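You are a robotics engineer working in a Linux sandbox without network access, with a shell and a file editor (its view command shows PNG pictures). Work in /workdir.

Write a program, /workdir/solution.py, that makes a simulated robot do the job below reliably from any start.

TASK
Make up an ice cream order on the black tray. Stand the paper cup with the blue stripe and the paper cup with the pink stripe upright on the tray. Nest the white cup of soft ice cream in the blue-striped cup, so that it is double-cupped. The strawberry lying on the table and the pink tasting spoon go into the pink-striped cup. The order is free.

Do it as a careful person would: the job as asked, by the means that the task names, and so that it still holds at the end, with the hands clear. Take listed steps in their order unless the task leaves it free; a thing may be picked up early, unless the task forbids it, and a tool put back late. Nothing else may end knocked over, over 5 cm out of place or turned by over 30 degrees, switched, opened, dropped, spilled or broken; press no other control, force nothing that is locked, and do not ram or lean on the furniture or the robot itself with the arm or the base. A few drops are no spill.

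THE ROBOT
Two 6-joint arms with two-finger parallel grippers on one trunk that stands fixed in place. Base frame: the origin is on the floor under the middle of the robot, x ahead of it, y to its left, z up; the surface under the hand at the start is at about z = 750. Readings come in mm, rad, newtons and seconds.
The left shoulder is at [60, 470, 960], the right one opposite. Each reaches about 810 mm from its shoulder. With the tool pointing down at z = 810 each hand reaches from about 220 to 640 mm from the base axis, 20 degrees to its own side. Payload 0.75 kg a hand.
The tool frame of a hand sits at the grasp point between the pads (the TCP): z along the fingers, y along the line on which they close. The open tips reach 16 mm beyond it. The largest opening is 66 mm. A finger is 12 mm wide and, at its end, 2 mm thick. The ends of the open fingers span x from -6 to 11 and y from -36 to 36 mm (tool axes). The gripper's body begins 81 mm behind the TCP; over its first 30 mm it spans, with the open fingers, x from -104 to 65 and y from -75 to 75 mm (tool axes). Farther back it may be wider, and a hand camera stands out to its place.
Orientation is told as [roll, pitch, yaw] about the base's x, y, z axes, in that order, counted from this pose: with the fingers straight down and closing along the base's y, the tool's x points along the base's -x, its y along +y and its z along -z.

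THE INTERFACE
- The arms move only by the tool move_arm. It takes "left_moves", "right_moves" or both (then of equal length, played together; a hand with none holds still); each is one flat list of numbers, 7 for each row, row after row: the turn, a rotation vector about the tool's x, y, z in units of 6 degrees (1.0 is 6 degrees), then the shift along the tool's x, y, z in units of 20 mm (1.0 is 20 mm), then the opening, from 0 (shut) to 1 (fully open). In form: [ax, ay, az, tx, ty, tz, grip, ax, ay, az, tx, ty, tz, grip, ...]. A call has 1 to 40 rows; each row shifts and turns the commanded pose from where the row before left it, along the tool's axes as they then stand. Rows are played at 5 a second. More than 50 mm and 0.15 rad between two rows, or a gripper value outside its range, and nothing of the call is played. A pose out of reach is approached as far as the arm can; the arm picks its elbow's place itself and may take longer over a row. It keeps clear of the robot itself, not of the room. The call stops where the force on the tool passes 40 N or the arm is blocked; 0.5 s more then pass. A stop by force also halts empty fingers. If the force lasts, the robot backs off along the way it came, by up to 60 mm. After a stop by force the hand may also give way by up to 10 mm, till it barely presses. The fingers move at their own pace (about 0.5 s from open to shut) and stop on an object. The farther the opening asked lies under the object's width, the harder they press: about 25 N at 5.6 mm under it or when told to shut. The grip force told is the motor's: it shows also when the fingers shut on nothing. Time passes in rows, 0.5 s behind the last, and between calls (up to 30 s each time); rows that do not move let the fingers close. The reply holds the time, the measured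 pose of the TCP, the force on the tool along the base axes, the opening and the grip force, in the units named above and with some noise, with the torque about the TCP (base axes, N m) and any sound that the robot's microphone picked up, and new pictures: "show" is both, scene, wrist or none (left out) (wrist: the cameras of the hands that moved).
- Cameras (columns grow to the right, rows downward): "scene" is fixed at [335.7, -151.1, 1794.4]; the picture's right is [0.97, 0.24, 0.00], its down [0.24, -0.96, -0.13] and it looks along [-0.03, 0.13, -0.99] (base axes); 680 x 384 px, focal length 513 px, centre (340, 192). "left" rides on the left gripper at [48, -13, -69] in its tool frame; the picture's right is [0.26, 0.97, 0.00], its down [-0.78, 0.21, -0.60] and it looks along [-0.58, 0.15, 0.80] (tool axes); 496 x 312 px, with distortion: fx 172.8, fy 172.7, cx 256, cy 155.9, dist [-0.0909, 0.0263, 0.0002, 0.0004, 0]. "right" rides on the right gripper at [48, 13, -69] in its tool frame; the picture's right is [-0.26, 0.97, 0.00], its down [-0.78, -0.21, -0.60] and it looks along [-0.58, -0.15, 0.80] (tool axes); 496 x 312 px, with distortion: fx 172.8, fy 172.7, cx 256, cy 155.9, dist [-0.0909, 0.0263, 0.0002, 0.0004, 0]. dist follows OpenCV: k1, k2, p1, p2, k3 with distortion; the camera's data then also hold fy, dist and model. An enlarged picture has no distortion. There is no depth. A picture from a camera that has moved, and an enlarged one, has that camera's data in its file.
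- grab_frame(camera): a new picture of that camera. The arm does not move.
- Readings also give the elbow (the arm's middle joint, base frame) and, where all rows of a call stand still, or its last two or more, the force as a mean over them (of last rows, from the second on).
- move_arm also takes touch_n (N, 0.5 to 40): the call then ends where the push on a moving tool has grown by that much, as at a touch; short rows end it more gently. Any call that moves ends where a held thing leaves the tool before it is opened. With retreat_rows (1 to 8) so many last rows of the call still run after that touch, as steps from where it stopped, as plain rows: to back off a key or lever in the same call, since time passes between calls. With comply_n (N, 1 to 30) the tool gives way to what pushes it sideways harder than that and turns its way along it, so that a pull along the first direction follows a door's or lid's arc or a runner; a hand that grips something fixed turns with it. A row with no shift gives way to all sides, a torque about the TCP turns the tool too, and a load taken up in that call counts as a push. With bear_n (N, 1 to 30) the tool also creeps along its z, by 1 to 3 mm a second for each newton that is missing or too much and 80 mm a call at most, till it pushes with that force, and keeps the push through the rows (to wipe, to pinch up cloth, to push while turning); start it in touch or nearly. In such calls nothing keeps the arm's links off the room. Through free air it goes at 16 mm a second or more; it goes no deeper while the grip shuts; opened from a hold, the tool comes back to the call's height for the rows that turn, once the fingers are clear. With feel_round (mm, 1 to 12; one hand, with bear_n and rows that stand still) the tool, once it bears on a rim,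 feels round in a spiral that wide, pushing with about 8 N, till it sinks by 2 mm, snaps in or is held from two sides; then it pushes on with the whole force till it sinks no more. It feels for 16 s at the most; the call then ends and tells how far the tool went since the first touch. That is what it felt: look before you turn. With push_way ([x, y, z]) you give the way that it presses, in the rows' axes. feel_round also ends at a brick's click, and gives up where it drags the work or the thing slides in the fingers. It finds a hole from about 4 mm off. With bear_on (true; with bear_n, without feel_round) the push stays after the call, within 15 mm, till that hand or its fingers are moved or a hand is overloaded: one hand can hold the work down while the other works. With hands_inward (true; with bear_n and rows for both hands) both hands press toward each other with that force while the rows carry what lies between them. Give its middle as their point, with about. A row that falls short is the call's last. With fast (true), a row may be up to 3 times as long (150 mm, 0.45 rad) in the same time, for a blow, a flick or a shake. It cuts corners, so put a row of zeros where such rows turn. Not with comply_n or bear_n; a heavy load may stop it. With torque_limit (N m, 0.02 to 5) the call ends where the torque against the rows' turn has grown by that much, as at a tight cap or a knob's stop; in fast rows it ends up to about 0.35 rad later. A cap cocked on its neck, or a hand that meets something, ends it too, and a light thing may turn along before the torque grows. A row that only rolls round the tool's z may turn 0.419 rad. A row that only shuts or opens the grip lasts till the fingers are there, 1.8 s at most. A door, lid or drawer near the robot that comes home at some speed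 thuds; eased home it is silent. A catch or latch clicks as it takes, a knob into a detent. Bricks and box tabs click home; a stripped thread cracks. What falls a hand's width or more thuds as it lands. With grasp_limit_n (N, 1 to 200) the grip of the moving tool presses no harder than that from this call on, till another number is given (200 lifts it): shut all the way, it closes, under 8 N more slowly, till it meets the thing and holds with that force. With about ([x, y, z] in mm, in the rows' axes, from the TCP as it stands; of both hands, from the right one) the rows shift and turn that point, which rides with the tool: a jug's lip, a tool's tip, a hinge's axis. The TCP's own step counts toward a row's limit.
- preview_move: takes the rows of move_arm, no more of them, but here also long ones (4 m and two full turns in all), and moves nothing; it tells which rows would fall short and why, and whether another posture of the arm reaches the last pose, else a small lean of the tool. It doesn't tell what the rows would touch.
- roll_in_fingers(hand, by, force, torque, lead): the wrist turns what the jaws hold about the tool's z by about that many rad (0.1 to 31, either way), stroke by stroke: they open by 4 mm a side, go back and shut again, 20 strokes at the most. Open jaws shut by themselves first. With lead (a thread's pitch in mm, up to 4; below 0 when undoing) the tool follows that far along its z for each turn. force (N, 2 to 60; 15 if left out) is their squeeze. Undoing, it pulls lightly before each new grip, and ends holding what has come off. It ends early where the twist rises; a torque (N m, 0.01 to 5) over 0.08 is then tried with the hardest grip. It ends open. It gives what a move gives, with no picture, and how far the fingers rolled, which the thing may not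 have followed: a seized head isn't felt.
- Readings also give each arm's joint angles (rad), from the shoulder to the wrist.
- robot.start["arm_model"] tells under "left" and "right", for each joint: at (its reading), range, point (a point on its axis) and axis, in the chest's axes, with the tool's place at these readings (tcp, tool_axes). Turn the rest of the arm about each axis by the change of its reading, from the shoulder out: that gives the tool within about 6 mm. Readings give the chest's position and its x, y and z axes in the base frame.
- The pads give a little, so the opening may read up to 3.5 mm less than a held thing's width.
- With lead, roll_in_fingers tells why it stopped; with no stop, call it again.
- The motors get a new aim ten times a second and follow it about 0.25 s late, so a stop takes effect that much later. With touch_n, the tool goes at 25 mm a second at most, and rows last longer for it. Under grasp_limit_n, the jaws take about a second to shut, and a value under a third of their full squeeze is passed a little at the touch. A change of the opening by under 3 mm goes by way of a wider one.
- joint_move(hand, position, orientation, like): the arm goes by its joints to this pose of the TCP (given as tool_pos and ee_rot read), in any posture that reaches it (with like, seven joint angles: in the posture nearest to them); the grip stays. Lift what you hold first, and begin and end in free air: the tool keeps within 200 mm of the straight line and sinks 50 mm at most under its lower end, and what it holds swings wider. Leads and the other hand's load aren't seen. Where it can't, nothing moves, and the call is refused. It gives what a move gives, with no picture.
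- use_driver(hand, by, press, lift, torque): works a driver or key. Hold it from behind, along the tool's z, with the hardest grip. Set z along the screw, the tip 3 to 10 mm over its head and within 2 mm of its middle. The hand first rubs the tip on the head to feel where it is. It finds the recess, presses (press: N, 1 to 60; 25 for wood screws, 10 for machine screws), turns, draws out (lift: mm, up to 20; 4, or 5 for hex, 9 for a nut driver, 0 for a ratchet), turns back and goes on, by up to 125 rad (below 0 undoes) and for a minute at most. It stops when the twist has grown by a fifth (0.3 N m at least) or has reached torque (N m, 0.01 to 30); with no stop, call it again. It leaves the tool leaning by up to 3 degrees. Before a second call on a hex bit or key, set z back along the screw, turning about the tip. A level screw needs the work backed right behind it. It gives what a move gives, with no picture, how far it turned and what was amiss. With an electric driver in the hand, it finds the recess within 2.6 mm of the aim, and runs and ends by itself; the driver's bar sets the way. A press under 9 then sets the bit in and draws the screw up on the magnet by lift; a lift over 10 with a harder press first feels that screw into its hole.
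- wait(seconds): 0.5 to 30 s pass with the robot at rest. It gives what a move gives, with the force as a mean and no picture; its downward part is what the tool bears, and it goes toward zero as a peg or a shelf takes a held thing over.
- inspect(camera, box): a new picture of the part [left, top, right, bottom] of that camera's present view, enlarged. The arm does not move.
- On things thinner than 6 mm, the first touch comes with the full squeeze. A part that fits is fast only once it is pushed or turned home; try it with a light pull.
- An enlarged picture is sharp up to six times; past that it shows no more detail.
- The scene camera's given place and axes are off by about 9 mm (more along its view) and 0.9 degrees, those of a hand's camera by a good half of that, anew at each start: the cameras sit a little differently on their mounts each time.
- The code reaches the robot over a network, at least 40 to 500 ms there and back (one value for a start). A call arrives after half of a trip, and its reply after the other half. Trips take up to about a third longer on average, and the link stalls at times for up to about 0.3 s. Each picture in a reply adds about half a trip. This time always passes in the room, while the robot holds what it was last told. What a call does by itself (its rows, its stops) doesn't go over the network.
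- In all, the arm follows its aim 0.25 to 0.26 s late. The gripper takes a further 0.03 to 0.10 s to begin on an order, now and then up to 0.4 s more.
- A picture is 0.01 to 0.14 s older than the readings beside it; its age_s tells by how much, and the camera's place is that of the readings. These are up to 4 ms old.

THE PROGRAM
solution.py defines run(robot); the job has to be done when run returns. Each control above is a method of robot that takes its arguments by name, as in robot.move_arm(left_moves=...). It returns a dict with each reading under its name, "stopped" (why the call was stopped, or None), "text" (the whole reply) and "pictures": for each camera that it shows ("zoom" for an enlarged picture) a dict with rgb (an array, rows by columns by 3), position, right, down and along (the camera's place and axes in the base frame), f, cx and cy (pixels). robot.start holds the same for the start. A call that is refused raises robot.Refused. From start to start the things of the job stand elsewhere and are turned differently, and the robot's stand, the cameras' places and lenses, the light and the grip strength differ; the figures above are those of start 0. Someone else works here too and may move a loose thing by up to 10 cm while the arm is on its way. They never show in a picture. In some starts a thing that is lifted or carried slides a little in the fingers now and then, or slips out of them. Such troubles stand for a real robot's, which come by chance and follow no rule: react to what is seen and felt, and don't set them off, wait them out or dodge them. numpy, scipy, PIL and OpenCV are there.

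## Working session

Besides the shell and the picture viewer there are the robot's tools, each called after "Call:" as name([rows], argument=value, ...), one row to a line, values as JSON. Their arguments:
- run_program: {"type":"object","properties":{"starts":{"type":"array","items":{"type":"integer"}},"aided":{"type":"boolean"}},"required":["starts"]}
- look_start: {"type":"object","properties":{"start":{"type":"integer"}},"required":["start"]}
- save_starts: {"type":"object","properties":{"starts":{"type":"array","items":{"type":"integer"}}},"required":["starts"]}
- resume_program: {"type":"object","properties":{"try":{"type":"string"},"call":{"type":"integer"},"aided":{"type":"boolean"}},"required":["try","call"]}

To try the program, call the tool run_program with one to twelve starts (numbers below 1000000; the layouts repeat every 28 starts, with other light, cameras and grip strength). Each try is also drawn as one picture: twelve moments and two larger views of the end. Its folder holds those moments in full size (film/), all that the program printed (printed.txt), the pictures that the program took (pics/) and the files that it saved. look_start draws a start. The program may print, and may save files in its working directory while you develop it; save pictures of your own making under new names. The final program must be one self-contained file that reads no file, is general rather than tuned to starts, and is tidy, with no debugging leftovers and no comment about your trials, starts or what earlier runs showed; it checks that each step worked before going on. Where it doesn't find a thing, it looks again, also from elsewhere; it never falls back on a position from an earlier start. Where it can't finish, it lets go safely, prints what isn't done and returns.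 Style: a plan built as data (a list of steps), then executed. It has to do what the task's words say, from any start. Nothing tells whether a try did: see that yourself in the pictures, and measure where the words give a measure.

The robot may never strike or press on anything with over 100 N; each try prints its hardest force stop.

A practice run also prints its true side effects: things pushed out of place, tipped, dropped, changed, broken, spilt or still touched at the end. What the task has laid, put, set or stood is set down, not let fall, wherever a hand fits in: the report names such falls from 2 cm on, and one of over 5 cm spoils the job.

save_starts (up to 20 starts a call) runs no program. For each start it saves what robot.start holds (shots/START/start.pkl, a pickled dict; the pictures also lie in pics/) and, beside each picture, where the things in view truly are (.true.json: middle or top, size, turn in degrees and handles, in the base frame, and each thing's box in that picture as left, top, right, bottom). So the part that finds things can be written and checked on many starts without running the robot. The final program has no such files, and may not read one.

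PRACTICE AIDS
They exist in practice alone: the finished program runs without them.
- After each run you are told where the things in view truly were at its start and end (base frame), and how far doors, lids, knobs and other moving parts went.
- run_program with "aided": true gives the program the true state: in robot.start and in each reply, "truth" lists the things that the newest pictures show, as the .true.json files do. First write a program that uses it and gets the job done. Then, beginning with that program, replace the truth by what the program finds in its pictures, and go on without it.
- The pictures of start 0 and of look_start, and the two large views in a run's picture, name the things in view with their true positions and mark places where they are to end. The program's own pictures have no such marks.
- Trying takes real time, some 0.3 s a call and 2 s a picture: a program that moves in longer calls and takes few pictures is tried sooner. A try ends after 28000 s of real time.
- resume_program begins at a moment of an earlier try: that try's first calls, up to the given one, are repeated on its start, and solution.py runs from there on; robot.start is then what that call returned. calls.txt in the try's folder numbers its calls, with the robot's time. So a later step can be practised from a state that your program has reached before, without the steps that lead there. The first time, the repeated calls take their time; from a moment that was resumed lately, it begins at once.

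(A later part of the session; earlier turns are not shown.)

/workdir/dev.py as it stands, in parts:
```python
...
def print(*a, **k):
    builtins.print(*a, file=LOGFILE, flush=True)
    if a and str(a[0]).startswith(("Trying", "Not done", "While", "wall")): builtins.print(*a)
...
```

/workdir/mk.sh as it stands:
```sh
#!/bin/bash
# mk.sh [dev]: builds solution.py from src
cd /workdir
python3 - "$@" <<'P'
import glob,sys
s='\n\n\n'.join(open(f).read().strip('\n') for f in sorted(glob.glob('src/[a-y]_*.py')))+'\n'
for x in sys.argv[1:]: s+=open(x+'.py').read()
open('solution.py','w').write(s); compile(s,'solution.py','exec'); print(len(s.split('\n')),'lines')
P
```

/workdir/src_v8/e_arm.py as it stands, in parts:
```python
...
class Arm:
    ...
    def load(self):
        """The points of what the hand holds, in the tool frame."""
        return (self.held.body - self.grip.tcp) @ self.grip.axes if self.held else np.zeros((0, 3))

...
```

Call:
run_program(starts=[500001,500030,500059,500088,500117,500146,500175,500204,500233,500262,500291,500320])

```text
start 500001: the program ran to its end; ended at 352 s after 197 calls; force stops 0; side effects: none; picture: runs/057_start500001/film.png
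truly, at the start (base frame, mm): blue striped paper cup middle [290.0, -112.0, 786.0], turned -124.0 degrees; serving tray middle [497.0, -92.0, 758.0], turned -104.0 degrees; small white ice cream cup middle [351.0, -297.0, 804.0], turned -80.0 degrees; pink striped paper cup middle [420.0, 245.0, 786.0], turned 86.0 degrees; strawberry middle [509.0, 219.0, 765.0], turned -117.0 degrees; tasting spoon middle [321.0, 75.0, 752.0], turned -100.0 degrees; marker pen middle [450.0, -320.0, 759.0], turned -85.0 degrees; data lead plug middle [528.0, -365.0, 753.0], turned -165.0 degrees; tasting spoon middle [571.0, 403.0, 752.0], turned -89.0 degrees
truly, at the end (base frame, mm): blue striped paper cup middle [520.0, -129.0, 790.0], turned 145.0 degrees; serving tray middle [497.0, -92.0, 758.0], turned -103.0 degrees; small white ice cream cup middle [520.0, -129.0, 834.0], turned 9.0 degrees; pink striped paper cup middle [429.0, -45.0, 790.0], turned 35.0 degrees; strawberry middle [433.0, -47.0, 779.0], turned -159.0 degrees; tasting spoon middle [413.0, -38.0, 806.0], turned 31.0 degrees; paper cup middle [455.0, 540.0, 786.0], turned -40.0 degrees; sundae bowl middle [240.0, -670.0, 773.0], turned -90.0 degrees; paper cup middle [460.0, 640.0, 786.0], turned -90.0 degrees; marker pen middle [450.0, -320.0, 759.0], turned -85.0 degrees; green striped paper cup middle [565.0, 540.0, 786.0], turned 160.0 degrees; kitchen scale tare button middle [414.0, -745.0, 769.0], slid to -0.0 (shut 0.0, open 2.0); data lead plug middle [556.0, -552.0, 753.0], turned -140.0 degrees; kitchen scale middle [500.0, -690.0, 759.0], turned -90.0 degrees; data lead plug middle [528.0, -365.0, 753.0], turned -165.0 degrees; paper cup middle [570.0, 640.0, 786.0], turned 110.0 degrees
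truly, parts that move: kitchen scale tare button slides from 0 (shut) to 2 (open) mm: -0 at the start, -0 to -0 on the way, -0 at the end

start 500030: the program ran to its end; ended at 312 s after 196 calls; force stops 0; side effects: none; picture: runs/057_start500030/film.png
truly, at the start (base frame, mm): blue striped paper cup middle [299.0, 8.0, 786.0], turned -23.0 degrees; serving tray middle [490.0, 70.0, 758.0], turned 0.0 degrees; small white ice cream cup middle [368.0, -241.0, 804.0], turned -91.0 degrees; pink striped paper cup middle [411.0, 369.0, 786.0], turned -97.0 degrees; strawberry middle [609.0, 142.0, 765.0], turned -28.0 degrees; tasting spoon middle [275.0, 138.0, 752.0], turned -69.0 degrees; marker pen middle [500.0, -170.0, 759.0], turned -85.0 degrees
truly, at the end (base frame, mm): blue striped paper cup middle [462.0, -7.0, 790.0], turned -78.0 degrees; serving tray middle [490.0, 70.0, 758.0], turned 0.0 degrees; small white ice cream cup middle [462.0, -7.0, 834.0], turned -19.0 degrees; pink striped paper cup middle [491.0, 149.0, 790.0], turned -8.0 degrees; strawberry middle [493.0, 145.0, 779.0], turned 31.0 degrees; tasting spoon middle [466.0, 145.0, 811.0], turned 44.0 degrees; sundae bowl middle [290.0, -520.0, 773.0], turned -90.0 degrees; sundae bowl middle [290.0, -655.0, 773.0], turned -90.0 degrees; kitchen scale tare button middle [464.0, -595.0, 769.0], slid to -0.0 (shut 0.0, open 2.0); dial middle [480.0, -720.0, 798.0], turned to 0.0 degrees (shut 0.0, open 355.0); kitchen scale middle [550.0, -540.0, 759.0], turned -90.0 degrees; paper cup middle [505.0, 690.0, 786.0], turned -40.0 degrees; kitchen timer middle [480.0, -720.0, 767.0], turned -90.0 degrees; measuring jug middle [320.0, -860.0, 822.0],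 turned -70.0 degrees; tasting spoon middle [621.0, 553.0, 752.0], turned -89.0 degrees; data lead plug middle [606.0, -402.0, 753.0], turned -140.0 degrees
truly, parts that move: kitchen scale tare button slides from 0 (shut) to 2 (open) mm: -0 at the start, -0 to -0 on the way, -0 at the end; dial turns from 0 (shut) to 355 (open) degrees: 0 at the start, 0 to 0 on the way, 0 at the end

start 500059: the program ran to its end; ended at 388 s after 232 calls; force stops 0; side effects: none; picture: runs/057_start500059/film.png
truly, at the start (base frame, mm): blue striped paper cup middle [273.0, -148.0, 786.0], turned -89.0 degrees; serving tray middle [626.0, -100.0, 758.0], turned -90.0 degrees; small white ice cream cup middle [384.0, -116.0, 804.0], turned -75.0 degrees; pink striped paper cup middle [495.0, 199.0, 786.0], turned -133.0 degrees; strawberry middle [663.0, 150.0, 765.0], turned 78.0 degrees; tasting spoon middle [351.0, 2.0, 752.0], turned -84.0 degrees; marker pen middle [550.0, -320.0, 759.0], turned -85.0 degrees
truly, at the end (base frame, mm): blue striped paper cup middle [558.0, -134.0, 790.0], turned 38.0 degrees; serving tray middle [626.0, -100.0, 758.0], turned -90.0 degrees; small white ice cream cup middle [558.0, -134.0, 834.0], turned -86.0 degrees; pink striped paper cup middle [664.0, -136.0, 790.0], turned 109.0 degrees; strawberry middle [660.0, -134.0, 775.0], turned -76.0 degrees; tasting spoon middle [653.0, -116.0, 810.0], turned -107.0 degrees; sundae bowl middle [340.0, -670.0, 773.0], turned -90.0 degrees; paper cup middle [555.0, 540.0, 786.0], turned -40.0 degrees; paper cup middle [560.0, 640.0, 786.0], turned -90.0 degrees; sundae bowl middle [340.0, -805.0, 773.0], turned -90.0 degrees; marker pen middle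 [550.0, -320.0, 759.0], turned -85.0 degrees
truly, parts that move: kitchen scale tare button slides from 0 (shut) to 2 (open) mm: -0 at the start, -0 to -0 on the way, -0 at the end

start 500088: the program ran to its end; ended at 310 s after 190 calls; force stops 0; side effects: none; picture: runs/057_start500088/film.png
truly, at the start (base frame, mm): blue striped paper cup middle [301.0, -52.0, 786.0], turned 112.0 degrees; serving tray middle [553.0, -74.0, 758.0], turned -1.0 degrees; small white ice cream cup middle [295.0, -249.0, 804.0], turned 103.0 degrees; pink striped paper cup middle [433.0, 252.0, 786.0], turned -170.0 degrees; strawberry middle [570.0, 162.0, 765.0], turned -96.0 degrees; tasting spoon middle [305.0, 83.0, 752.0], turned -39.0 degrees; marker pen middle [500.0, -320.0, 759.0], turned -85.0 degrees; data lead plug middle [578.0, -365.0, 753.0], turned -165.0 degrees
truly, at the end (base frame, mm): blue striped paper cup middle [547.0, -145.0, 790.0], turned 15.0 degrees; serving tray middle [553.0, -74.0, 758.0], turned -1.0 degrees; small white ice cream cup middle [547.0, -145.0, 834.0], turned 180.0 degrees; pink striped paper cup middle [529.0, 12.0, 790.0], turned 94.0 degrees; strawberry middle [532.0, 18.0, 778.0], turned 175.0 degrees; tasting spoon middle [534.0, -9.0, 808.0], turned 69.0 degrees; sundae bowl middle [290.0, -670.0, 773.0], turned -90.0 degrees; marker pen middle [500.0, -320.0, 759.0], turned -85.0 degrees; kitchen scale tare button middle [464.0, -745.0, 769.0], slid to -0.0 (shut 0.0, open 2.0); sundae bowl middle [290.0, -805.0, 773.0], turned -90.0 degrees; green striped paper cup middle [615.0, 540.0, 786.0], turned 160.0 degrees; kitchen scale middle [550.0, -690.0, 759.0], turned -90.0 degrees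; data lead plug middle [578.0, -365.0, 753.0], turned -165.0 degrees; data lead plug middle [606.0, -552.0, 753.0], turned -140.0 degrees
truly, parts that move: kitchen scale tare button slides from 0 (shut) to 2 (open) mm: -0 at the start, -0 to -0 on the way, -0 at the end

start 500117: the program ran to its end; ended at 340 s after 198 calls; force stops 0; side effects: none; picture: runs/057_start500117/film.png
truly, at the start (base frame, mm): blue striped paper cup middle [327.0, -87.0, 786.0], turned 104.0 degrees; serving tray middle [637.0, -80.0, 758.0], turned -113.0 degrees; small white ice cream cup middle [307.0, -251.0, 804.0], turned -14.0 degrees; pink striped paper cup middle [521.0, 209.0, 786.0], turned -131.0 degrees; strawberry middle [631.0, 189.0, 765.0], turned -119.0 degrees; tasting spoon middle [297.0, 43.0, 752.0], turned -65.0 degrees; marker pen middle [550.0, -320.0, 759.0], turned -85.0 degrees
truly, at the end (base frame, mm): blue striped paper cup middle [553.0, -83.0, 790.0], turned -3.0 degrees; serving tray middle [637.0, -80.0, 758.0], turned -113.0 degrees; small white ice cream cup middle [552.0, -83.0, 833.0], turned -89.0 degrees; pink striped paper cup middle [660.0, -118.0, 790.0], turned -147.0 degrees; strawberry middle [661.0, -115.0, 773.0], turned -41.0 degrees; tasting spoon middle [654.0, -106.0, 804.0], turned -111.0 degrees; sundae bowl middle [340.0, -670.0, 773.0], turned -90.0 degrees; paper cup middle [555.0, 540.0, 786.0], turned -40.0 degrees; paper cup middle [560.0, 640.0, 786.0], turned -90.0 degrees; sundae bowl middle [340.0, -805.0, 773.0], turned -90.0 degrees; kitchen scale tare button middle [514.0, -745.0, 769.0], slid to -0.0 (shut 0.0, open 2.0); marker pen middle [550.0, -320.0, 759.0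], turned -85.0 degrees
truly, parts that move: kitchen scale tare button slides from 0 (shut) to 2 (open) mm: -0 at the start, -0 to -0 on the way, -0 at the end

start 500146: the program ran to its end; ended at 431 s after 215 calls; force stops 0; side effects: none; picture: runs/057_start500146/film.png
truly, at the start (base frame, mm): blue striped paper cup middle [275.0, -132.0, 786.0], turned -161.0 degrees; serving tray middle [547.0, -98.0, 758.0], turned -87.0 degrees; small white ice cream cup middle [361.0, -348.0, 804.0], turned -22.0 degrees; pink striped paper cup middle [409.0, 208.0, 786.0], turned 43.0 degrees; strawberry middle [532.0, 225.0, 765.0], turned -36.0 degrees; tasting spoon middle [308.0, 12.0, 752.0], turned -18.0 degrees; marker pen middle [500.0, -320.0, 759.0], turned -85.0 degrees; tasting spoon middle [621.0, 403.0, 752.0], turned -89.0 degrees; tasting spoon middle [657.0, 395.0, 752.0], turned -85.0 degrees; paper cup middle [505.0, 540.0, 786.0], turned -40.0 degrees; data lead plug middle [578.0, -365.0, 753.0], turned -165.0 degrees
truly, at the end (base frame, mm): blue striped paper cup middle [472.0, -81.0, 790.0], turned -69.0 degrees; serving tray middle [547.0, -98.0, 758.0], turned -87.0 degrees; small white ice cream cup middle [472.0, -81.0, 834.0], turned -62.0 degrees; pink striped paper cup middle [580.0, -123.0, 790.0], turned -143.0 degrees; strawberry middle [572.0, -126.0, 776.0], turned 1.0 degrees; tasting spoon middle [578.0, -111.0, 804.0], turned -50.0 degrees; paper cup middle [505.0, 540.0, 786.0], turned -40.0 degrees; sundae bowl middle [290.0, -670.0, 773.0], turned -90.0 degrees; paper cup middle [510.0, 640.0, 786.0], turned -90.0 degrees; marker pen middle [500.0, -320.0, 759.0], turned -85.0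 degrees; green striped paper cup middle [615.0, 540.0, 786.0], turned 160.0 degrees; kitchen scale tare button middle [464.0, -745.0, 769.0], slid to -0.0 (shut 0.0, open 2.0); sundae bowl middle [290.0, -805.0, 773.0], turned -90.0 degrees; kitchen scale middle [550.0, -690.0, 759.0], turned -90.0 degrees; data lead plug middle [578.0, -365.0, 753.0], turned -165.0 degrees; data lead plug middle [606.0, -552.0, 753.0], turned -140.0 degrees
truly, parts that move: kitchen scale tare button slides from 0 (shut) to 2 (open) mm: -0 at the start, -0 to -0 on the way, -0 at the end

start 500175: the program ran to its end; ended at 420 s after 232 calls; force stops 0; side effects: none; picture: runs/057_start500175/film.png
truly, at the start (base frame, mm): blue striped paper cup middle [266.0, -76.0, 786.0], turned 17.0 degrees; serving tray middle [526.0, -23.0, 758.0], turned 178.0 degrees; small white ice cream cup middle [397.0, -220.0, 804.0], turned -126.0 degrees; pink striped paper cup middle [537.0, 237.0, 786.0], turned -98.0 degrees; strawberry middle [646.0, 112.0, 765.0], turned -6.0 degrees; tasting spoon middle [262.0, 92.0, 752.0], turned 72.0 degrees; marker pen middle [500.0, -270.0, 759.0], turned -85.0 degrees; data lead plug middle [578.0, -315.0, 753.0], turned -165.0 degrees
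truly, at the end (base frame, mm): blue striped paper cup middle [526.0, -95.0, 790.0], turned -79.0 degrees; serving tray middle [526.0, -23.0, 758.0], turned 178.0 degrees; small white ice cream cup middle [526.0, -95.0, 833.0], turned -56.0 degrees; pink striped paper cup middle [503.0, 52.0, 790.0], turned -160.0 degrees; strawberry middle [508.0, 49.0, 775.0], turned 84.0 degrees; tasting spoon middle [480.0, 41.0, 810.0], turned 24.0 degrees; sundae bowl middle [290.0, -620.0, 773.0], turned -90.0 degrees; paper cup middle [505.0, 590.0, 786.0], turned -40.0 degrees; kitchen scale tare button middle [464.0, -695.0, 769.0], slid to -0.0 (shut 0.0, open 2.0); sundae bowl middle [290.0, -755.0, 773.0], turned -90.0 degrees; kitchen scale middle [550.0, -640.0, 759.0], turned -90.0 degrees; marker pen middle [500.0, -270.0, 759.0], turned -85.0 degrees; data lead plug middle [606.0, -502.0, 753.0], turned -140.0 degrees; tasting spoon middle [621.0, 453.0, 752.0], turned -89.0 degrees; dial middle [480.0, -820.0, 798.0], turned to 0.0 degrees (shut 0.0, open 355.0); data lead plug middle [578.0, -315.0, 753.0], turned -165.0 degrees
truly, parts that move: kitchen scale tare button slides from 0 (shut) to 2 (open) mm: -0 at the start, -0 to -0 on the way, -0 at the end; dial turns from 0 (shut) to 355 (open) degrees: 0 at the start, 0 to 0 on the way, 0 at the end
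Trying again: the spoon isn't in the left hand.

start 500204: the program ran to its end; ended at 537 s after 277 calls; force stops 0; side effects: none; picture: runs/057_start500204/film.png
truly, at the start (base frame, mm): blue striped paper cup middle [229.0, -146.0, 786.0], turned -52.0 degrees; serving tray middle [472.0, -69.0, 758.0], turned -84.0 degrees; small white ice cream cup middle [393.0, -311.0, 804.0], turned 158.0 degrees; pink striped paper cup middle [311.0, 147.0, 786.0], turned -63.0 degrees; strawberry middle [532.0, 109.0, 765.0], turned -82.0 degrees; tasting spoon middle [265.0, -45.0, 752.0], turned -153.0 degrees; marker pen middle [500.0, -320.0, 759.0], turned -85.0 degrees; data lead plug middle [578.0, -365.0, 753.0], turned -165.0 degrees
truly, at the end (base frame, mm): blue striped paper cup middle [491.0, -59.0, 790.0], turned 155.0 degrees; serving tray middle [560.0, -50.0, 758.0], turned -84.0 degrees; small white ice cream cup middle [491.0, -59.0, 833.0], turned -130.0 degrees; pink striped paper cup middle [593.0, -76.0, 790.0], turned -133.0 degrees; strawberry middle [588.0, -73.0, 775.0], turned 35.0 degrees; tasting spoon middle [590.0, -60.0, 805.0], turned -26.0 degrees; sundae bowl middle [290.0, -670.0, 773.0], turned -90.0 degrees; paper cup middle [505.0, 540.0, 786.0], turned -40.0 degrees; paper cup middle [510.0, 640.0, 786.0], turned -90.0 degrees; marker pen middle [500.0, -320.0, 759.0], turned -85.0 degrees; kitchen scale tare button middle [464.0, -745.0, 769.0], slid to -0.0 (shut 0.0, open 2.0); green striped paper cup middle [615.0, 540.0, 786.0], turned 160.0 degrees; sundae bowl middle [290.0, -805.0, 773.0], turned -90.0 degrees; kitchen scale middle [550.0, -690.0, 759.0], turned -90.0 degrees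; data lead plug middle [606.0, -552.0, 753.0], turned -140.0 degrees; data lead plug middle [578.0, -365.0, 753.0], turned -165.0 degrees
truly, parts that move: kitchen scale tare button slides from 0 (shut) to 2 (open) mm: -0 at the start, -0 to -0 on the way, -0 at the end
Trying again: the spoon didn't end up where it should.
Trying again: the pink cup slipped from the left hand.
Trying again: the tray is no longer where it was.

start 500233: the program ran to its end; ended at 338 s after 184 calls; force stops 0; side effects: none; picture: runs/057_start500233/film.png
truly, at the start (base frame, mm): blue striped paper cup middle [246.0, -141.0, 786.0], turned -137.0 degrees; serving tray middle [526.0, -87.0, 758.0], turned 36.0 degrees; small white ice cream cup middle [312.0, -272.0, 804.0], turned -38.0 degrees; pink striped paper cup middle [373.0, 159.0, 786.0], turned -81.0 degrees; strawberry middle [493.0, 235.0, 765.0], turned 159.0 degrees; tasting spoon middle [287.0, 104.0, 752.0], turned 83.0 degrees; marker pen middle [450.0, -320.0, 759.0], turned -85.0 degrees; data lead plug middle [528.0, -365.0, 753.0], turned -165.0 degrees; tasting spoon middle [571.0, 403.0, 752.0], turned -89.0 degrees; tasting spoon middle [607.0, 395.0, 752.0], turned -85.0 degrees; paper cup middle [455.0, 540.0, 786.0], turned -40.0 degrees
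truly, at the end (base frame, mm): blue striped paper cup middle [544.0, -161.0, 790.0], turned 131.0 degrees; serving tray middle [526.0, -87.0, 758.0], turned 36.0 degrees; small white ice cream cup middle [544.0, -161.0, 833.0], turned 59.0 degrees; pink striped paper cup middle [479.0, -21.0, 790.0], turned 10.0 degrees; strawberry middle [480.0, -17.0, 773.0], turned -53.0 degrees; tasting spoon middle [485.0, -43.0, 812.0], turned 96.0 degrees; paper cup middle [455.0, 540.0, 786.0], turned -40.0 degrees; paper cup middle [460.0, 640.0, 786.0], turned -90.0 degrees; sundae bowl middle [240.0, -670.0, 773.0], turned -90.0 degrees; marker pen middle [450.0, -320.0, 759.0], turned -85.0 degrees; green striped paper cup middle [565.0, 540.0, 786.0], turned 160.0 degrees; kitchen scale tare button middle [414.0, -745.0, 769.0], slid to -0.0 (shut 0.0, open 2.0); data lead plug middle [528.0, -365.0, 753.0], turned -165.0 degrees; paper cup middle [570.0, 640.0, 786.0], turned 110.0 degrees; data lead plug middle [556.0, -552.0, 753.0], turned -140.0 degrees; kitchen scale middle [500.0, -690.0, 759.0], turned -90.0 degrees
truly, parts that move: kitchen scale tare button slides from 0 (shut) to 2 (open) mm: -0 at the start, -0 to -0 on the way, -0 at the end

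start 500262: the program ran to its end; ended at 356 s after 193 calls; force stops 0; side effects: none; picture: runs/057_start500262/film.png
truly, at the start (base frame, mm): blue striped paper cup middle [359.0, 33.0, 786.0], turned 151.0 degrees; serving tray middle [559.0, -21.0, 758.0], turned -76.0 degrees; small white ice cream cup middle [305.0, -209.0, 804.0], turned -140.0 degrees; pink striped paper cup middle [441.0, 214.0, 786.0], turned 100.0 degrees; strawberry middle [660.0, 223.0, 765.0], turned 178.0 degrees; tasting spoon middle [240.0, 46.0, 752.0], turned -163.0 degrees; marker pen middle [500.0, -270.0, 759.0], turned -85.0 degrees
truly, at the end (base frame, mm): blue striped paper cup middle [496.0, -67.0, 790.0], turned 138.0 degrees; serving tray middle [559.0, -21.0, 758.0], turned -76.0 degrees; small white ice cream cup middle [496.0, -67.0, 834.0], turned -62.0 degrees; pink striped paper cup middle [587.0, 18.0, 790.0], turned -4.0 degrees; strawberry middle [583.0, 20.0, 773.0], turned 38.0 degrees; tasting spoon middle [575.0, 9.0, 805.0], turned -12.0 degrees; sundae bowl middle [290.0, -620.0, 773.0], turned -90.0 degrees; paper cup middle [505.0, 590.0, 786.0], turned -40.0 degrees; sundae bowl middle [290.0, -755.0, 773.0], turned -90.0 degrees; kitchen scale tare button middle [464.0, -695.0, 769.0], slid to -0.0 (shut 0.0, open 2.0); paper cup middle [510.0, 690.0, 786.0], turned -90.0 degrees; kitchen scale middle [550.0, -640.0, 759.0], turned -90.0 degrees; marker pen middle [500.0, -270.0, 759.0], turned -85.0 degrees; green striped paper cup middle [615.0, 590.0, 786.0], turned 160.0 degrees; data lead plug middle [606.0, -502.0, 753.0], turned -140.0 degrees; dial middle [480.0, -820.0, 798.0], turned to 0.0 degrees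 (shut 0.0, open 355.0)
truly, parts that move: kitchen scale tare button slides from 0 (shut) to 2 (open) mm: -0 at the start, -0 to -0 on the way, -0 at the end; dial turns from 0 (shut) to 355 (open) degrees: 0 at the start, 0 to 0 on the way, 0 at the end

start 500291: the program ran to its end; ended at 332 s after 192 calls; force stops 0; side effects: none; picture: runs/057_start500291/film.png
truly, at the start (base frame, mm): blue striped paper cup middle [290.0, -203.0, 786.0], turned 135.0 degrees; serving tray middle [615.0, -126.0, 758.0], turned 107.0 degrees; small white ice cream cup middle [440.0, -367.0, 804.0], turned -127.0 degrees; pink striped paper cup middle [497.0, 72.0, 786.0], turned 30.0 degrees; strawberry middle [676.0, 202.0, 765.0], turned 59.0 degrees; tasting spoon middle [302.0, 119.0, 752.0], turned -158.0 degrees; marker pen middle [550.0, -320.0, 759.0], turned -85.0 degrees; data lead plug middle [628.0, -365.0, 753.0], turned -165.0 degrees
truly, at the end (base frame, mm): blue striped paper cup middle [539.0, -127.0, 790.0], turned -104.0 degrees; serving tray middle [615.0, -126.0, 758.0], turned 107.0 degrees; small white ice cream cup middle [539.0, -127.0, 832.0], turned -177.0 degrees; pink striped paper cup middle [653.0, -144.0, 790.0], turned 6.0 degrees; strawberry middle [648.0, -143.0, 773.0], turned -74.0 degrees; tasting spoon middle [673.0, -159.0, 811.0], turned 115.0 degrees; sundae bowl middle [340.0, -670.0, 773.0], turned -90.0 degrees; paper cup middle [555.0, 540.0, 786.0], turned -40.0 degrees; paper cup middle [560.0, 640.0, 786.0], turned -90.0 degrees; sundae bowl middle [340.0, -805.0, 773.0], turned -90.0 degrees; kitchen scale tare button middle [514.0, -745.0, 769.0], slid to -0.0 (shut 0.0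, open 2.0); marker pen middle [550.0, -320.0, 759.0], turned -85.0 degrees
truly, parts that move: kitchen scale tare button slides from 0 (shut) to 2 (open) mm: -0 at the start, -0 to -0 on the way, -0 at the end

start 500320: the program ran to its end; ended at 371 s after 185 calls; force stops 0; side effects: served cup broken; picture: runs/057_start500320/film.png
truly, at the start (base frame, mm): blue striped paper cup middle [238.0, -40.0, 786.0], turned -2.0 degrees; serving tray middle [498.0, 0.0, 758.0], turned -84.0 degrees; small white ice cream cup middle [327.0, -262.0, 804.0], turned 100.0 degrees; pink striped paper cup middle [384.0, 194.0, 786.0], turned -103.0 degrees; strawberry middle [677.0, 219.0, 765.0], turned -159.0 degrees; tasting spoon middle [246.0, 86.0, 752.0], turned -174.0 degrees; marker pen middle [500.0, -270.0, 759.0], turned -85.0 degrees; data lead plug middle [578.0, -315.0, 753.0], turned -165.0 degrees
truly, at the end (base frame, mm): blue striped paper cup middle [426.0, -36.0, 790.0], turned -71.0 degrees; serving tray middle [498.0, 0.0, 758.0], turned -84.0 degrees; small white ice cream cup middle [426.0, -37.0, 832.0], turned 164.0 degrees; pink striped paper cup middle [535.0, 38.0, 790.0], turned 166.0 degrees; strawberry middle [538.0, 41.0, 773.0], turned 170.0 degrees; tasting spoon middle [556.0, 29.0, 810.0], turned -168.0 degrees; sundae bowl middle [290.0, -620.0, 773.0], turned -90.0 degrees; paper cup middle [505.0, 590.0, 786.0], turned -40.0 degrees; kitchen scale tare button middle [464.0, -695.0, 769.0], slid to -0.0 (shut 0.0, open 2.0); sundae bowl middle [290.0, -755.0, 773.0], turned -90.0 degrees; paper cup middle [510.0, 690.0, 786.0], turned -90.0 degrees; kitchen scale middle [550.0, -640.0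, 759.0], turned -90.0 degrees; green striped paper cup middle [615.0, 590.0, 786.0], turned 160.0 degrees; marker pen middle [500.0, -270.0, 759.0], turned -85.0 degrees; data lead plug middle [606.0, -502.0, 753.0], turned -140.0 degrees; dial middle [480.0, -820.0, 798.0], turned to 0.0 degrees (shut 0.0, open 355.0)
truly, parts that move: kitchen scale tare button slides from 0 (shut) to 2 (open) mm: -0 at the start, -0 to -0 on the way, -0 at the end; dial turns from 0 (shut) to 355 (open) degrees: 0 at the start, 0 to 0 on the way, 0 at the end
```

View /workdir/runs/057_start500320/film.png

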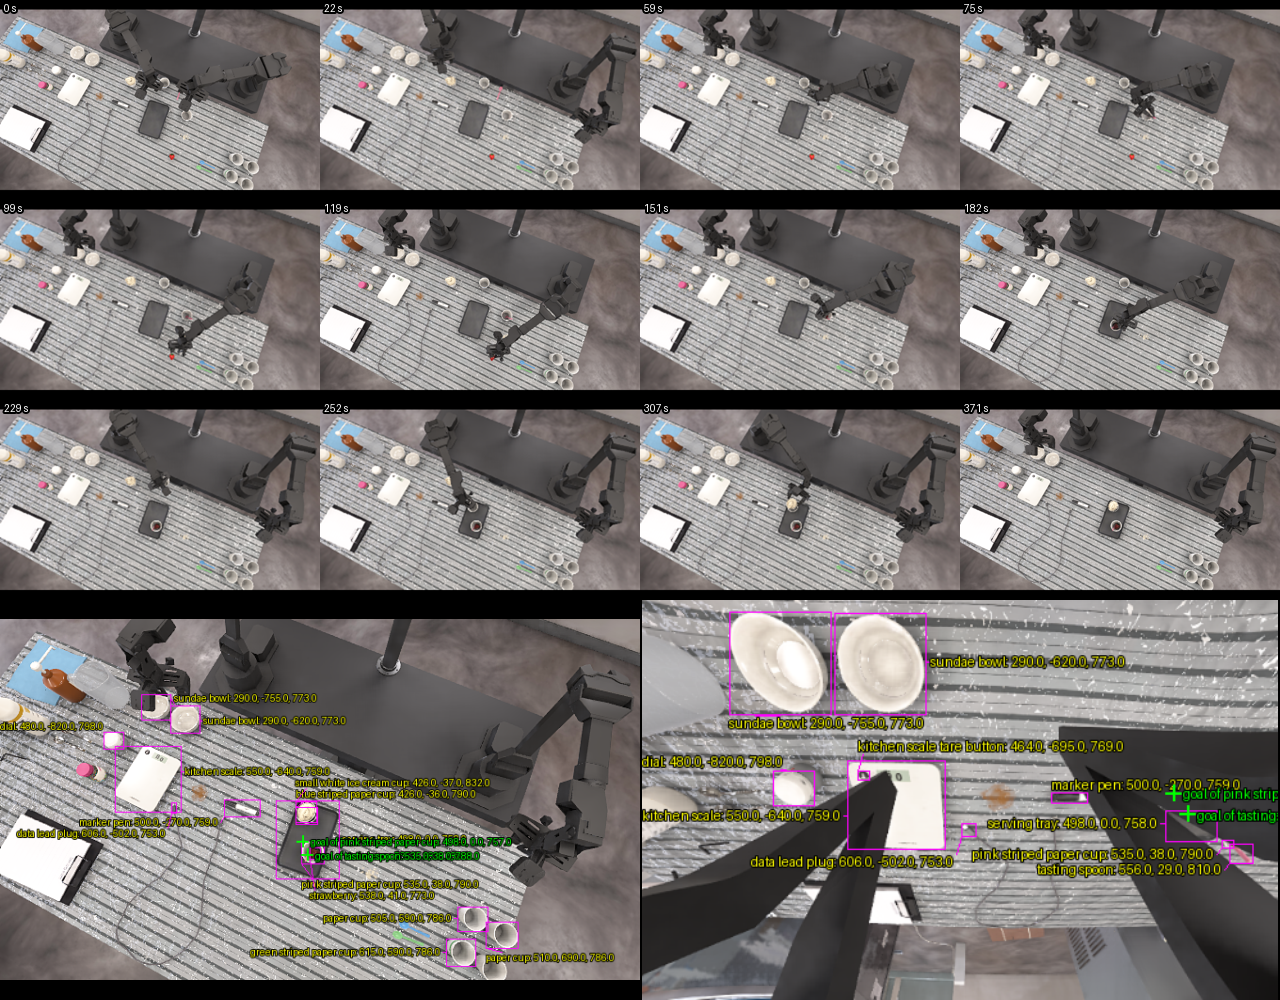

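```bash
cd /workdir/runs/057_start500320; ls; ls pics | tr '\n' ' '; cut -c1-220 calls.txt | head -8; wc calls.txt; cat printed.txt
```

```text
calls.txt
film
film.png
pics
printed.txt
solution.py
000_left.json 000_left.png 000_right.json 000_right.png 000_scene.json 000_scene.png 003_scene.json 003_scene.png 004_zoom.json 004_zoom.png 007_left.json 007_left.png 011_right.json 011_right.png 014_right.json 014_right.png 021_left.json 021_left.png 023_left.json 023_left.png 033_scene.json 033_scene.png 036_left.json 036_left.png 039_left.json 039_left.png 049_left.json 049_left.png 055_left.json 055_left.png 057_left.json 057_left.png 060_left.json 060_left.png 062_left.json 062_left.png 070_scene.json 070_scene.png 073_left.json 073_left.png 075_left.json 075_left.png 077_left.json 077_left.png 080_left.json 080_left.png 082_left.json 082_left.png 084_left.json 084_left.png 092_left.json 092_left.png 096_left.json 096_left.png 099_left.json 099_left.png 101_left.json 101_left.png 107_left.json 107_left.png 108_scene.json 108_scene.png 110_left.json 110_left.png 111_scene.json 111_scene.png 120_left.json 120_left.png 126_right.json 126_right.png 129_right.json 129_right.png 136_right.json 136_right.png 137_scene.json 137_scene.png 139_right.json 139_right.png 141_right.json 141_right.png 142_scene.json 142_scene.png 148_right.json 148_right.png 153_right.json 153_right.png 155_right.json 155_right.png 157_right.json 157_right.png 160_right.json 160_right.png 162_right.json 162_right.png 164_right.json 164_right.png 166_right.json 166_right.png 168_right.json 168_right.png 178_right.json 178_right.png 179_scene.json 179_scene.png 181_right.json 181_right.png 185_right.json 185_right.png 186_right.json 186_right.png 199_right.json 199_right.png 203_right.json 203_right.png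 205_scene.json 205_scene.png 207_left.json 207_left.png 209_left.json 209_left.png 210_zoom.json 210_zoom.png 214_right.json 214_right.png 216_right.json 216_right.png 1 2.2 s joint_move
2 4.4 s joint_move
3 4.8 s grab_frame
4 7.4 s inspect
5 11.5 s move_arm
6 12.6 s move_arm
7 17.2 s move_arm
8 21.2 s move_arm
 185  740 3772 calls.txt
```

```bash
cd /workdir/runs/057_start500320; cat ../../tiles.py | head -20; python3 ../../tiles.py /workdir/t.png 4 pics/155_right.png pics/157_right.png pics/160_right.png pics/162_right.png pics/164_right.png pics/166_right.png pics/168_right.png pics/178_right.png pics/181_right.png pics/185_right.png pics/186_right.png pics/199_right.png; sed -n 128,185p calls.txt | tr '\n' ';'
```

```text
import sys
from PIL import Image, ImageDraw
out,cols=sys.argv[1],int(sys.argv[2])
fs=sys.argv[3:]
W,H=496,312
sheet=Image.new('RGB',(W*cols,H*((len(fs)+cols-1)//cols)))
for k,f in enumerate(fs):
    im=Image.open(f).convert('RGB'); im.thumbnail((W,H))
    ImageDraw.Draw(im).text((3,3),f.split('runs/')[-1].replace('/pics',''),fill=(255,255,0))
    sheet.paste(im,(k%cols*W,k//cols*H))
sheet.save(out)
128 262.1 s move_arm;129 263.5 s move_arm;130 264.6 s move_arm;131 266.1 s move_arm;132 267.1 s move_arm;133 268.6 s move_arm;134 269.6 s move_arm;135 271.1 s move_arm;136 272.1 s move_arm;137 273.6 s move_arm;138 274.8 s move_arm;139 276.3 s move_arm;140 277.4 s move_arm;141 278.9 s move_arm;142 280.9 s move_arm;143 282.0 s move_arm;144 283.1 s move_arm;145 284.3 s move_arm;146 285.4 s move_arm;147 287.9 s move_arm;148 289.6 s move_arm;149 290.0 s grab_frame;150 290.6 s grab_frame;151 297.1 s move_arm;152 298.2 s move_arm;153 303.1 s move_arm;154 304.1 s move_arm;155 305.2 s move_arm;156 305.6 s grab_frame;157 307.0 s move_arm;158 308.4 s move_arm;159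 309.4 s move_arm;160 311.7 s move_arm;161 312.8 s move_arm;162 313.9 s move_arm;163 315.0 s move_arm;164 316.5 s move_arm;165 317.6 s joint_move;166 318.7 s move_arm;167 321.1 s move_arm;168 322.7 s move_arm;169 323.1 s grab_frame;170 325.0 s move_arm;171 327.8 s move_arm;172 328.9 s move_arm;173 337.4 s move_arm;174 337.7 s grab_frame;175 343.6 s move_arm;176 344.7 s move_arm;177 348.6 s move_arm;178 349.7 s move_arm;179 350.5 s inspect;180 356.6 s move_arm;181 360.5 s move_arm;182 361.6 s move_arm;183 364.7 s move_arm;184 365.8 s move_arm;185 371.1 s move_arm;
```

View /workdir/t.png

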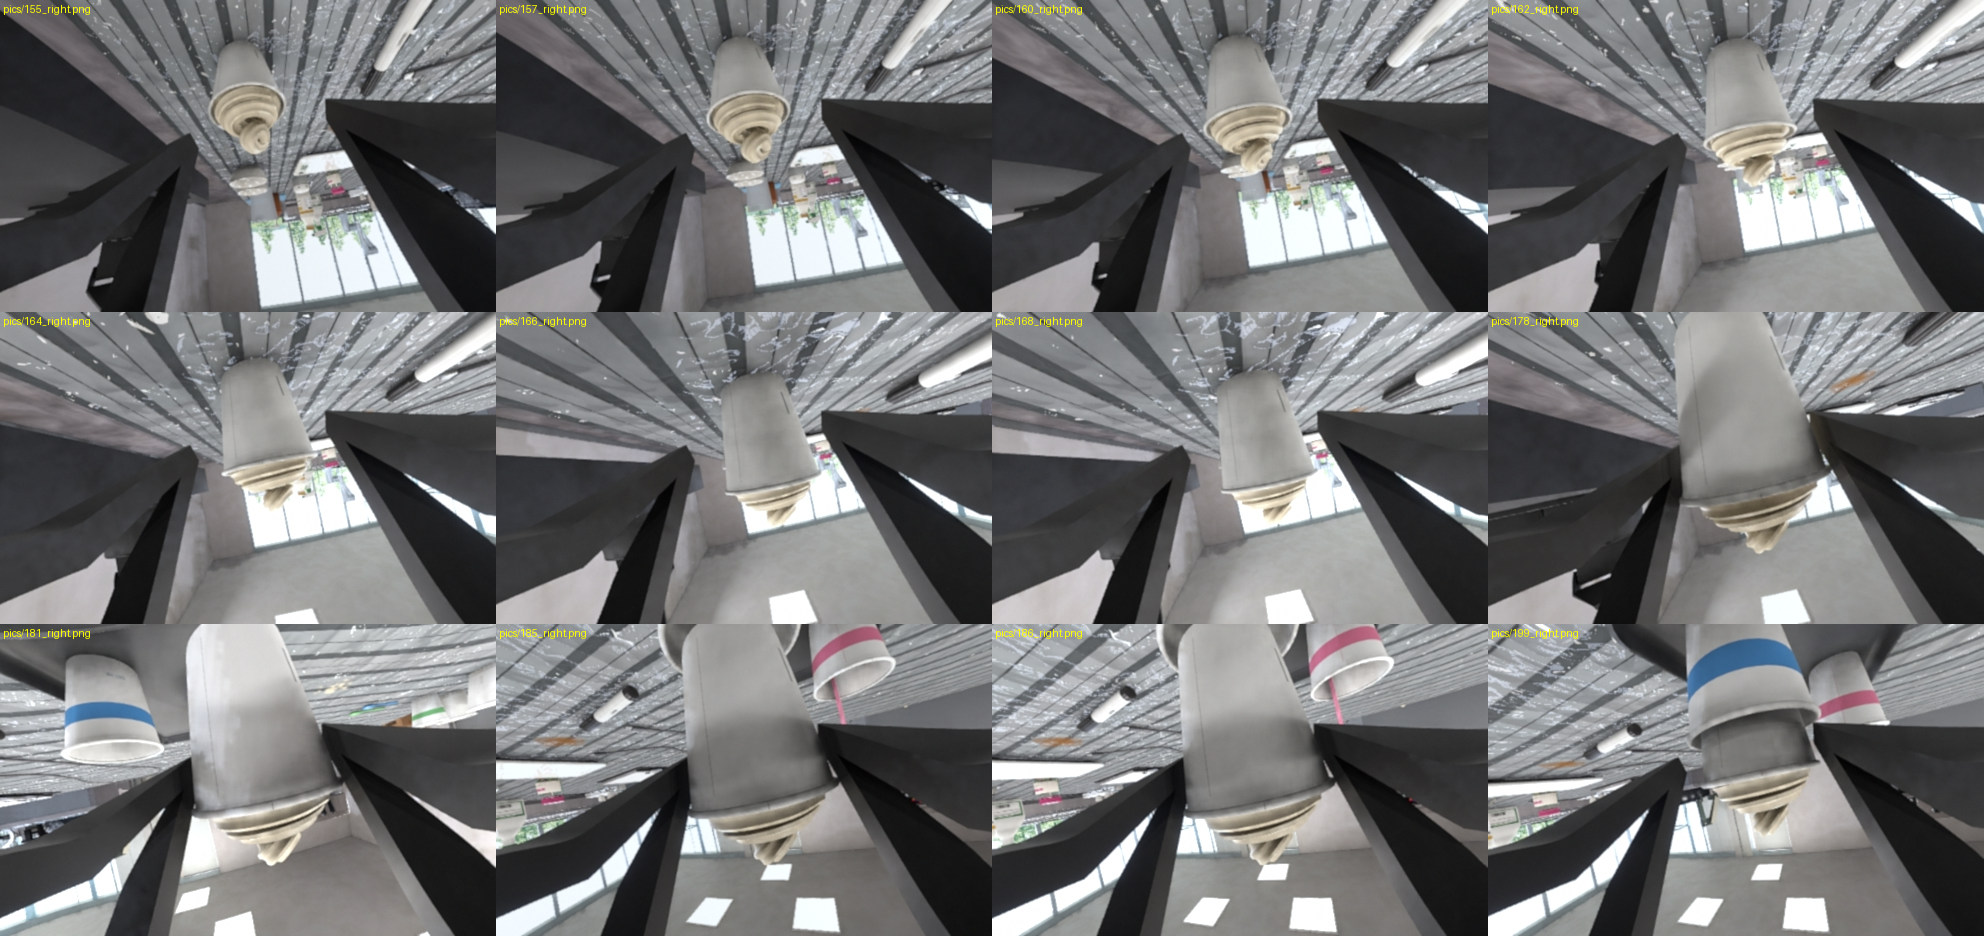

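```bash
cd /workdir; ./mk.sh dev
```

```text
1998 lines
```

Call:
run_program(starts=[500320], aided=true)

```text
start 500320: the program ran to its end; ended at 396 s after 203 calls; force stops 0; side effects: none; picture: runs/058_start500320/film.png
truly, at the start (base frame, mm): blue striped paper cup middle [238.0, -40.0, 786.0], turned -2.0 degrees; serving tray middle [498.0, 0.0, 758.0], turned -84.0 degrees; small white ice cream cup middle [327.0, -262.0, 804.0], turned 100.0 degrees; pink striped paper cup middle [384.0, 194.0, 786.0], turned -103.0 degrees; strawberry middle [677.0, 219.0, 765.0], turned -159.0 degrees; tasting spoon middle [246.0, 86.0, 752.0], turned -174.0 degrees; marker pen middle [500.0, -270.0, 759.0], turned -85.0 degrees; data lead plug middle [578.0, -315.0, 753.0], turned -165.0 degrees
truly, at the end (base frame, mm): blue striped paper cup middle [425.0, -43.0, 790.0], turned -70.0 degrees; serving tray middle [498.0, 0.0, 758.0], turned -84.0 degrees; small white ice cream cup middle [425.0, -43.0, 833.0], turned 165.0 degrees; pink striped paper cup middle [538.0, 39.0, 790.0], turned 158.0 degrees; strawberry middle [540.0, 41.0, 773.0], turned 151.0 degrees; tasting spoon middle [520.0, 36.0, 807.0], turned -34.0 degrees; sundae bowl middle [290.0, -620.0, 773.0], turned -90.0 degrees; paper cup middle [505.0, 590.0, 786.0], turned -40.0 degrees; kitchen scale tare button middle [464.0, -695.0, 769.0], slid to -0.0 (shut 0.0, open 2.0); sundae bowl middle [290.0, -755.0, 773.0], turned -90.0 degrees; paper cup middle [510.0, 690.0, 786.0], turned -90.0 degrees; kitchen scale middle [550.0, -640.0, 759.0], turned -90.0 degrees; green striped paper cup middle [615.0, 590.0, 786.0], turned 160.0 degrees; marker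 pen middle [500.0, -270.0, 759.0], turned -85.0 degrees; data lead plug middle [606.0, -502.0, 753.0], turned -140.0 degrees; dial middle [480.0, -820.0, 798.0], turned to 0.0 degrees (shut 0.0, open 355.0)
truly, parts that move: kitchen scale tare button slides from 0 (shut) to 2 (open) mm: -0 at the start, -0 to -0 on the way, -0 at the end; dial turns from 0 (shut) to 355 (open) degrees: 0 at the start, 0 to 0 on the way, 0 at the end
wall 678 calls 203
```

```bash
cd /workdir/runs/058_start500320; sed -n '/STEP right white/,/SURVEY/p' log.txt | cut -c1-200; python3 - <<'P'
import pickle,numpy as np
L=pickle.load(open('log.pkl','rb'))
for i,(n,k,r) in enumerate(L,1):
    if 155<i<190 and 'right_opening' in r: print(i,n,r['clock'],len(k.get('right_moves',[]))//7,{a:b for a,b in k.items() if 'moves' not in a and a in('grasp_limit_n',)},r['right_tool_pos'],r['right_contact_force'],r['right_opening'],r['right_gripper_force'],(r['stopped'] or '')[:40])
P
```

```text
STEP right white cup -> blue cup [ 0.  0. 26.] (call 131, t 257.8)
    c133 fingers 66: opening 65.6 squeeze 0.0 tcp [434.6 -79.6 891.6] tilt 9 stretch 527
  [43 c135] right look at tcp [ 327.7 -196.4  907.5] corr [-0.4  0.4 -0.5]
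      white cup: found [0.4] [ 323.9 -260.7  750. ] in table  moved 6.2 err [-3.1  1.3]
  [44 c137] right look at tcp [ 324.1 -195.6  891.5] corr [-0.1  1.  -0.9]
      in place white cup: True (array([0. , 0. , 0.9]), 0.98) [-3.1  1.3]
  [45 c139] right look at tcp [ 322.1 -195.6  874. ] corr [-0.1  0.9 -1. ]
      in place white cup: True (array([ 0. , -0.2,  0.4]), 0.96) [-3.1  1.1]
  [46 c141] right look at tcp [ 319.6 -196.9  856.2] corr [ 0.5  1.1 -0.3]
      in place white cup: True (array([0.2, 0.6, 1.1]), 0.94) [-2.9  1.7]
  [47 c143] right look at tcp [ 317.3 -197.3  840.8] corr [ 0.3  0.7 -0.8]
      in place white cup: True (array([-0.6, -0.4,  0.8]), 0.88) [-3.5  1.3]
  [48 c145] right look at tcp [ 316.4 -198.8  825.7] corr [ 0.6  0.3 -0.9]
      in place white cup: True (array([0.4, 0.8, 1.7]), 0.84) [-3.1  2.1]
  [49 c147] right look at tcp [ 313.6 -198.   810.4] corr [ 0.9  0.4 -0.1]
      in place white cup: True (array([0.2, 0.4, 1.5]), 0.79) [-2.9  2.5]
    approach white cup: True looks 6 {'watch': True}
  [50 c149] right look at tcp [ 312.6 -199.5  809.1] corr [-0.2 -0.5 -0.4]
      in place white cup: False (array([-1.5, -7. ,  2.7]), 0.76) [-2.9  2.5]
  [51 c151] right look at tcp [ 323.5 -190.2  910.8] corr [-0.1  0.   0.4]
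      white cup: found [0.44] [ 323.7 -259.6  750. ] in table  moved 0.4 err [-3.3  2.4]
  [52 c153] right look at tcp [ 322.5 -190.6  894.1] corr [ 0.6  0.7 -1.2]
      in place white cup: True (array([0. , 0. , 1.3]), 0.97) [-3.3  2.4]
  [53 c155] right look at tcp [ 319.8 -193.2  876.3] corr [ 0.   0.2 -1.4]
      in place white cup: True (array([-0.2, -1.1,  0.1]), 0.97) [-3.5  1.3]
  [54 c157] right look at tcp [ 317.6 -193.8  860.2] corr [ 0.6  0.4 -1. ]
      in place white cup: True (array([0.6, 0.3, 0.8]), 0.94) [-2.9  1.6]
  [55 c159] right look at tcp [ 317.  -196.3  842.4] corr [ 0.4  0.9 -1. ]
      in place white cup: True (array([-0.4, -0.1,  0.5]), 0.93) [-3.3  1.4]
  [56 c161] right look at tcp [ 314.5 -197.1  825.7] corr [ 0.3  0.7 -1.5]
      in place white cup: True (array([0.2, 0. , 1.3]), 0.81) [-3.   1.4]
  [57 c163] right look at tcp [ 313.  -197.9  809.9] corr [ 0.4  0.5 -0.6]
      in place white cup: True (array([-1.5, -6.3,  2.7]), 0.78) [-4.5 -4.9]
    approach white cup: True looks 6 {'watch': True}
  [58 c165] right look at tcp [ 312.4 -197.9  809.6] corr [ 0.   0.1 -0. ]
      in place white cup: True (array([0. , 1.1, 2.3]), 0.77) [-4.5 -3.7]
    c169 fingers 57: opening 62.0 squeeze 10.3 tcp [ 319.8 -250.3  810.2] tilt 55 stretch 440
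  [59 c171] holds white cup: True s0.28 d[-0.8 -0.6  0.1] r[-1.  2.] refit [0. 0. 0.] turn 0 op 61.9 sq 10.3 tcp [ 318.7 -251.6  844.4] model-true [-2.8  1.1 -0.2] tilt 1 vs 0
  [60 c172] scene, offset -7.356262395297737
  [61 c174] right look at tcp [336.4  66.7 875.9] NOT LEVELLED | held white cup model-true [-2.   4.2 -0.8] tilt 0 op 61.9 sq 10.3
      blue cup: found [0.77] [423.3 -38.  754. ] in tray  moved 2.2 err [-4.7  4. ]
    approach blue cup: True looks 0 {'watch': True}
  [62 c178] holds white cup: True s0.56 d[-1.6 -0.5  1.3] r[-0.  2.] refit [0. 0. 0.] turn 0 op 61.9 sq 10.0 tcp [408.2 -36.3 899.5] model-true [-1.6  4.1 -1.1] tilt 1 vs 0
  [63 c179] right look at tcp [408.1 -36.7 900.4] corr [-0.1 -0.4  0.9] | held white cup model-true [-1.7  3.7 -1.3] tilt 1 op 61.9 sq 10.7
      in place blue cup: True (array([ 1.8, -0.9,  0.7]), 0.52) [-2.9  3.1]
    c185 fingers 66: opening 65.8 squeeze 0.1 tcp [411.2 -37.1 842. ] tilt 55 stretch 494
      [64 c187] release fit 0.81 d [-3.1  1.2  0.7] at [421.9 -38.6 754.7] tcp [396.8 -35.1 848. ] sq 0.0 ([425.0, -43.0, 833.0], 0)
      [64 c187] release fit 0.36 d [ 0.7 -2.9  0.5] at [411.4 -40.8 754.5] tcp [396.8 -35.1 848. ] sq 0.0 ([425.0, -43.0, 833.0], 0)
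  [65 c190] right look at tcp [270.9  -2.1 929.6] corr [-0.3 -0.1  0.2]
      white cup: found [0.97] [421.9 -38.7 780. ] in blue cup  moved 3.7 err [-3.1  4.3] true [425.0, -43.0, 833.0] tilt 0 z [779.0, 887.0]
SURVEY (call 190)
156 move_arm 299.3 1 {} [313.2, -198.7, 856.4] [-8.6, -15.2, 0.2] 65.6 0.0 
157 move_arm 300.4 1 {} [313.8, -198.4, 855.4] [4.5, 8.1, -2.0] 65.6 0.0 
158 move_arm 301.9 1 {} [312.6, -202.3, 838.2] [-8.3, -15.6, 2.8] 65.6 0.1 
159 move_arm 303.0 1 {} [313.0, -201.4, 837.2] [5.3, 11.1, -2.1] 65.6 0.1 
160 move_arm 304.3 1 {} [310.0, -203.4, 821.7] [-7.3, -15.0, 3.5] 65.6 0.1 
161 move_arm 305.4 1 {} [310.3, -202.8, 820.2] [6.7, 12.6, -2.9] 65.6 0.1 
162 move_arm 306.9 1 {} [308.3, -204.7, 804.7] [-7.7, -15.9, 5.0] 65.6 0.1 
163 move_arm 307.9 1 {} [308.7, -204.2, 804.1] [4.4, 7.4, -2.6] 65.6 0.1 
164 move_arm 309.4 1 {} [308.1, -204.2, 803.8] [3.2, 6.7, -6.5] 65.6 0.0 
165 move_arm 310.4 1 {} [308.1, -204.1, 803.8] [1.1, 1.1, -1.2] 65.6 0.0 
166 move_arm 311.9 1 {} [307.7, -209.5, 803.5] [8.1, 15.5, -7.6] 65.6 0.0 
167 move_arm 314.0 6 {} [314.6, -256.8, 804.3] [8.4, 14.9, -8.5] 65.6 0.5 
168 move_arm 315.1 1 {} [314.6, -257.1, 804.1] [0.3, -0.6, -0.8] 65.6 0.1 
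169 move_arm 317.4 6 {'grasp_limit_n': 12} [314.4, -256.8, 804.2] [-2.9, -5.9, -0.2] 62.0 10.3 
170 move_arm 319.1 4 {} [313.4, -258.1, 838.1] [8.4, 12.9, -10.2] 61.9 10.3 
173 move_arm 326.6 25 {} [341.6, 55.9, 872.6] [-5.1, -18.7, 1.8] 61.9 9.8 
174 move_arm 327.8 1 {} [341.0, 55.7, 871.4] [-1.6, -9.3, 0.1] 61.9 10.3 
175 move_arm 332.7 18 {} [409.6, -47.3, 887.8] [1.5, 3.8, 3.3] 61.9 10.5 
176 move_arm 333.8 1 {} [410.3, -47.6, 887.1] [8.4, 21.9, -7.3] 61.9 9.6 
177 move_arm 334.9 1 {} [409.8, -47.5, 892.9] [-0.9, -1.4, -10.7] 61.9 10.0 
179 move_arm 336.8 1 {} [409.6, -47.7, 893.7] [-1.8, -6.5, -1.4] 61.9 10.7 
180 move_arm 339.4 7 {} [411.4, -49.0, 834.1] [-2.3, -1.9, 5.4] 61.9 10.1 
181 move_arm 340.4 1 {} [412.0, -48.7, 832.0] [6.7, 18.3, -9.2] 61.9 10.2 
182 move_arm 341.6 1 {} [411.9, -49.9, 833.8] [-0.1, -1.4, -9.1] 61.9 10.0 
183 move_arm 342.8 1 {} [412.9, -49.0, 835.4] [5.2, 13.0, -9.3] 61.9 9.6 
184 move_arm 344.0 1 {} [412.7, -49.0, 835.3] [0.1, -0.9, -1.9] 61.9 9.8 
185 move_arm 345.9 5 {} [412.8, -49.0, 835.6] [1.0, 0.2, -2.0] 65.8 0.1 
186 move_arm 347.6 4 {} [398.3, -46.9, 841.5] [7.6, 16.1, -9.2] 65.8 0.0 
188 move_arm 349.9 4 {} [364.2, -39.9, 841.5] [7.1, 17.7, -8.3] 65.8 0.1 
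189 move_arm 352.7 9 {} [272.5, -11.7, 921.9] [0.7, -2.6, -8.8] 65.8 0.0 
```

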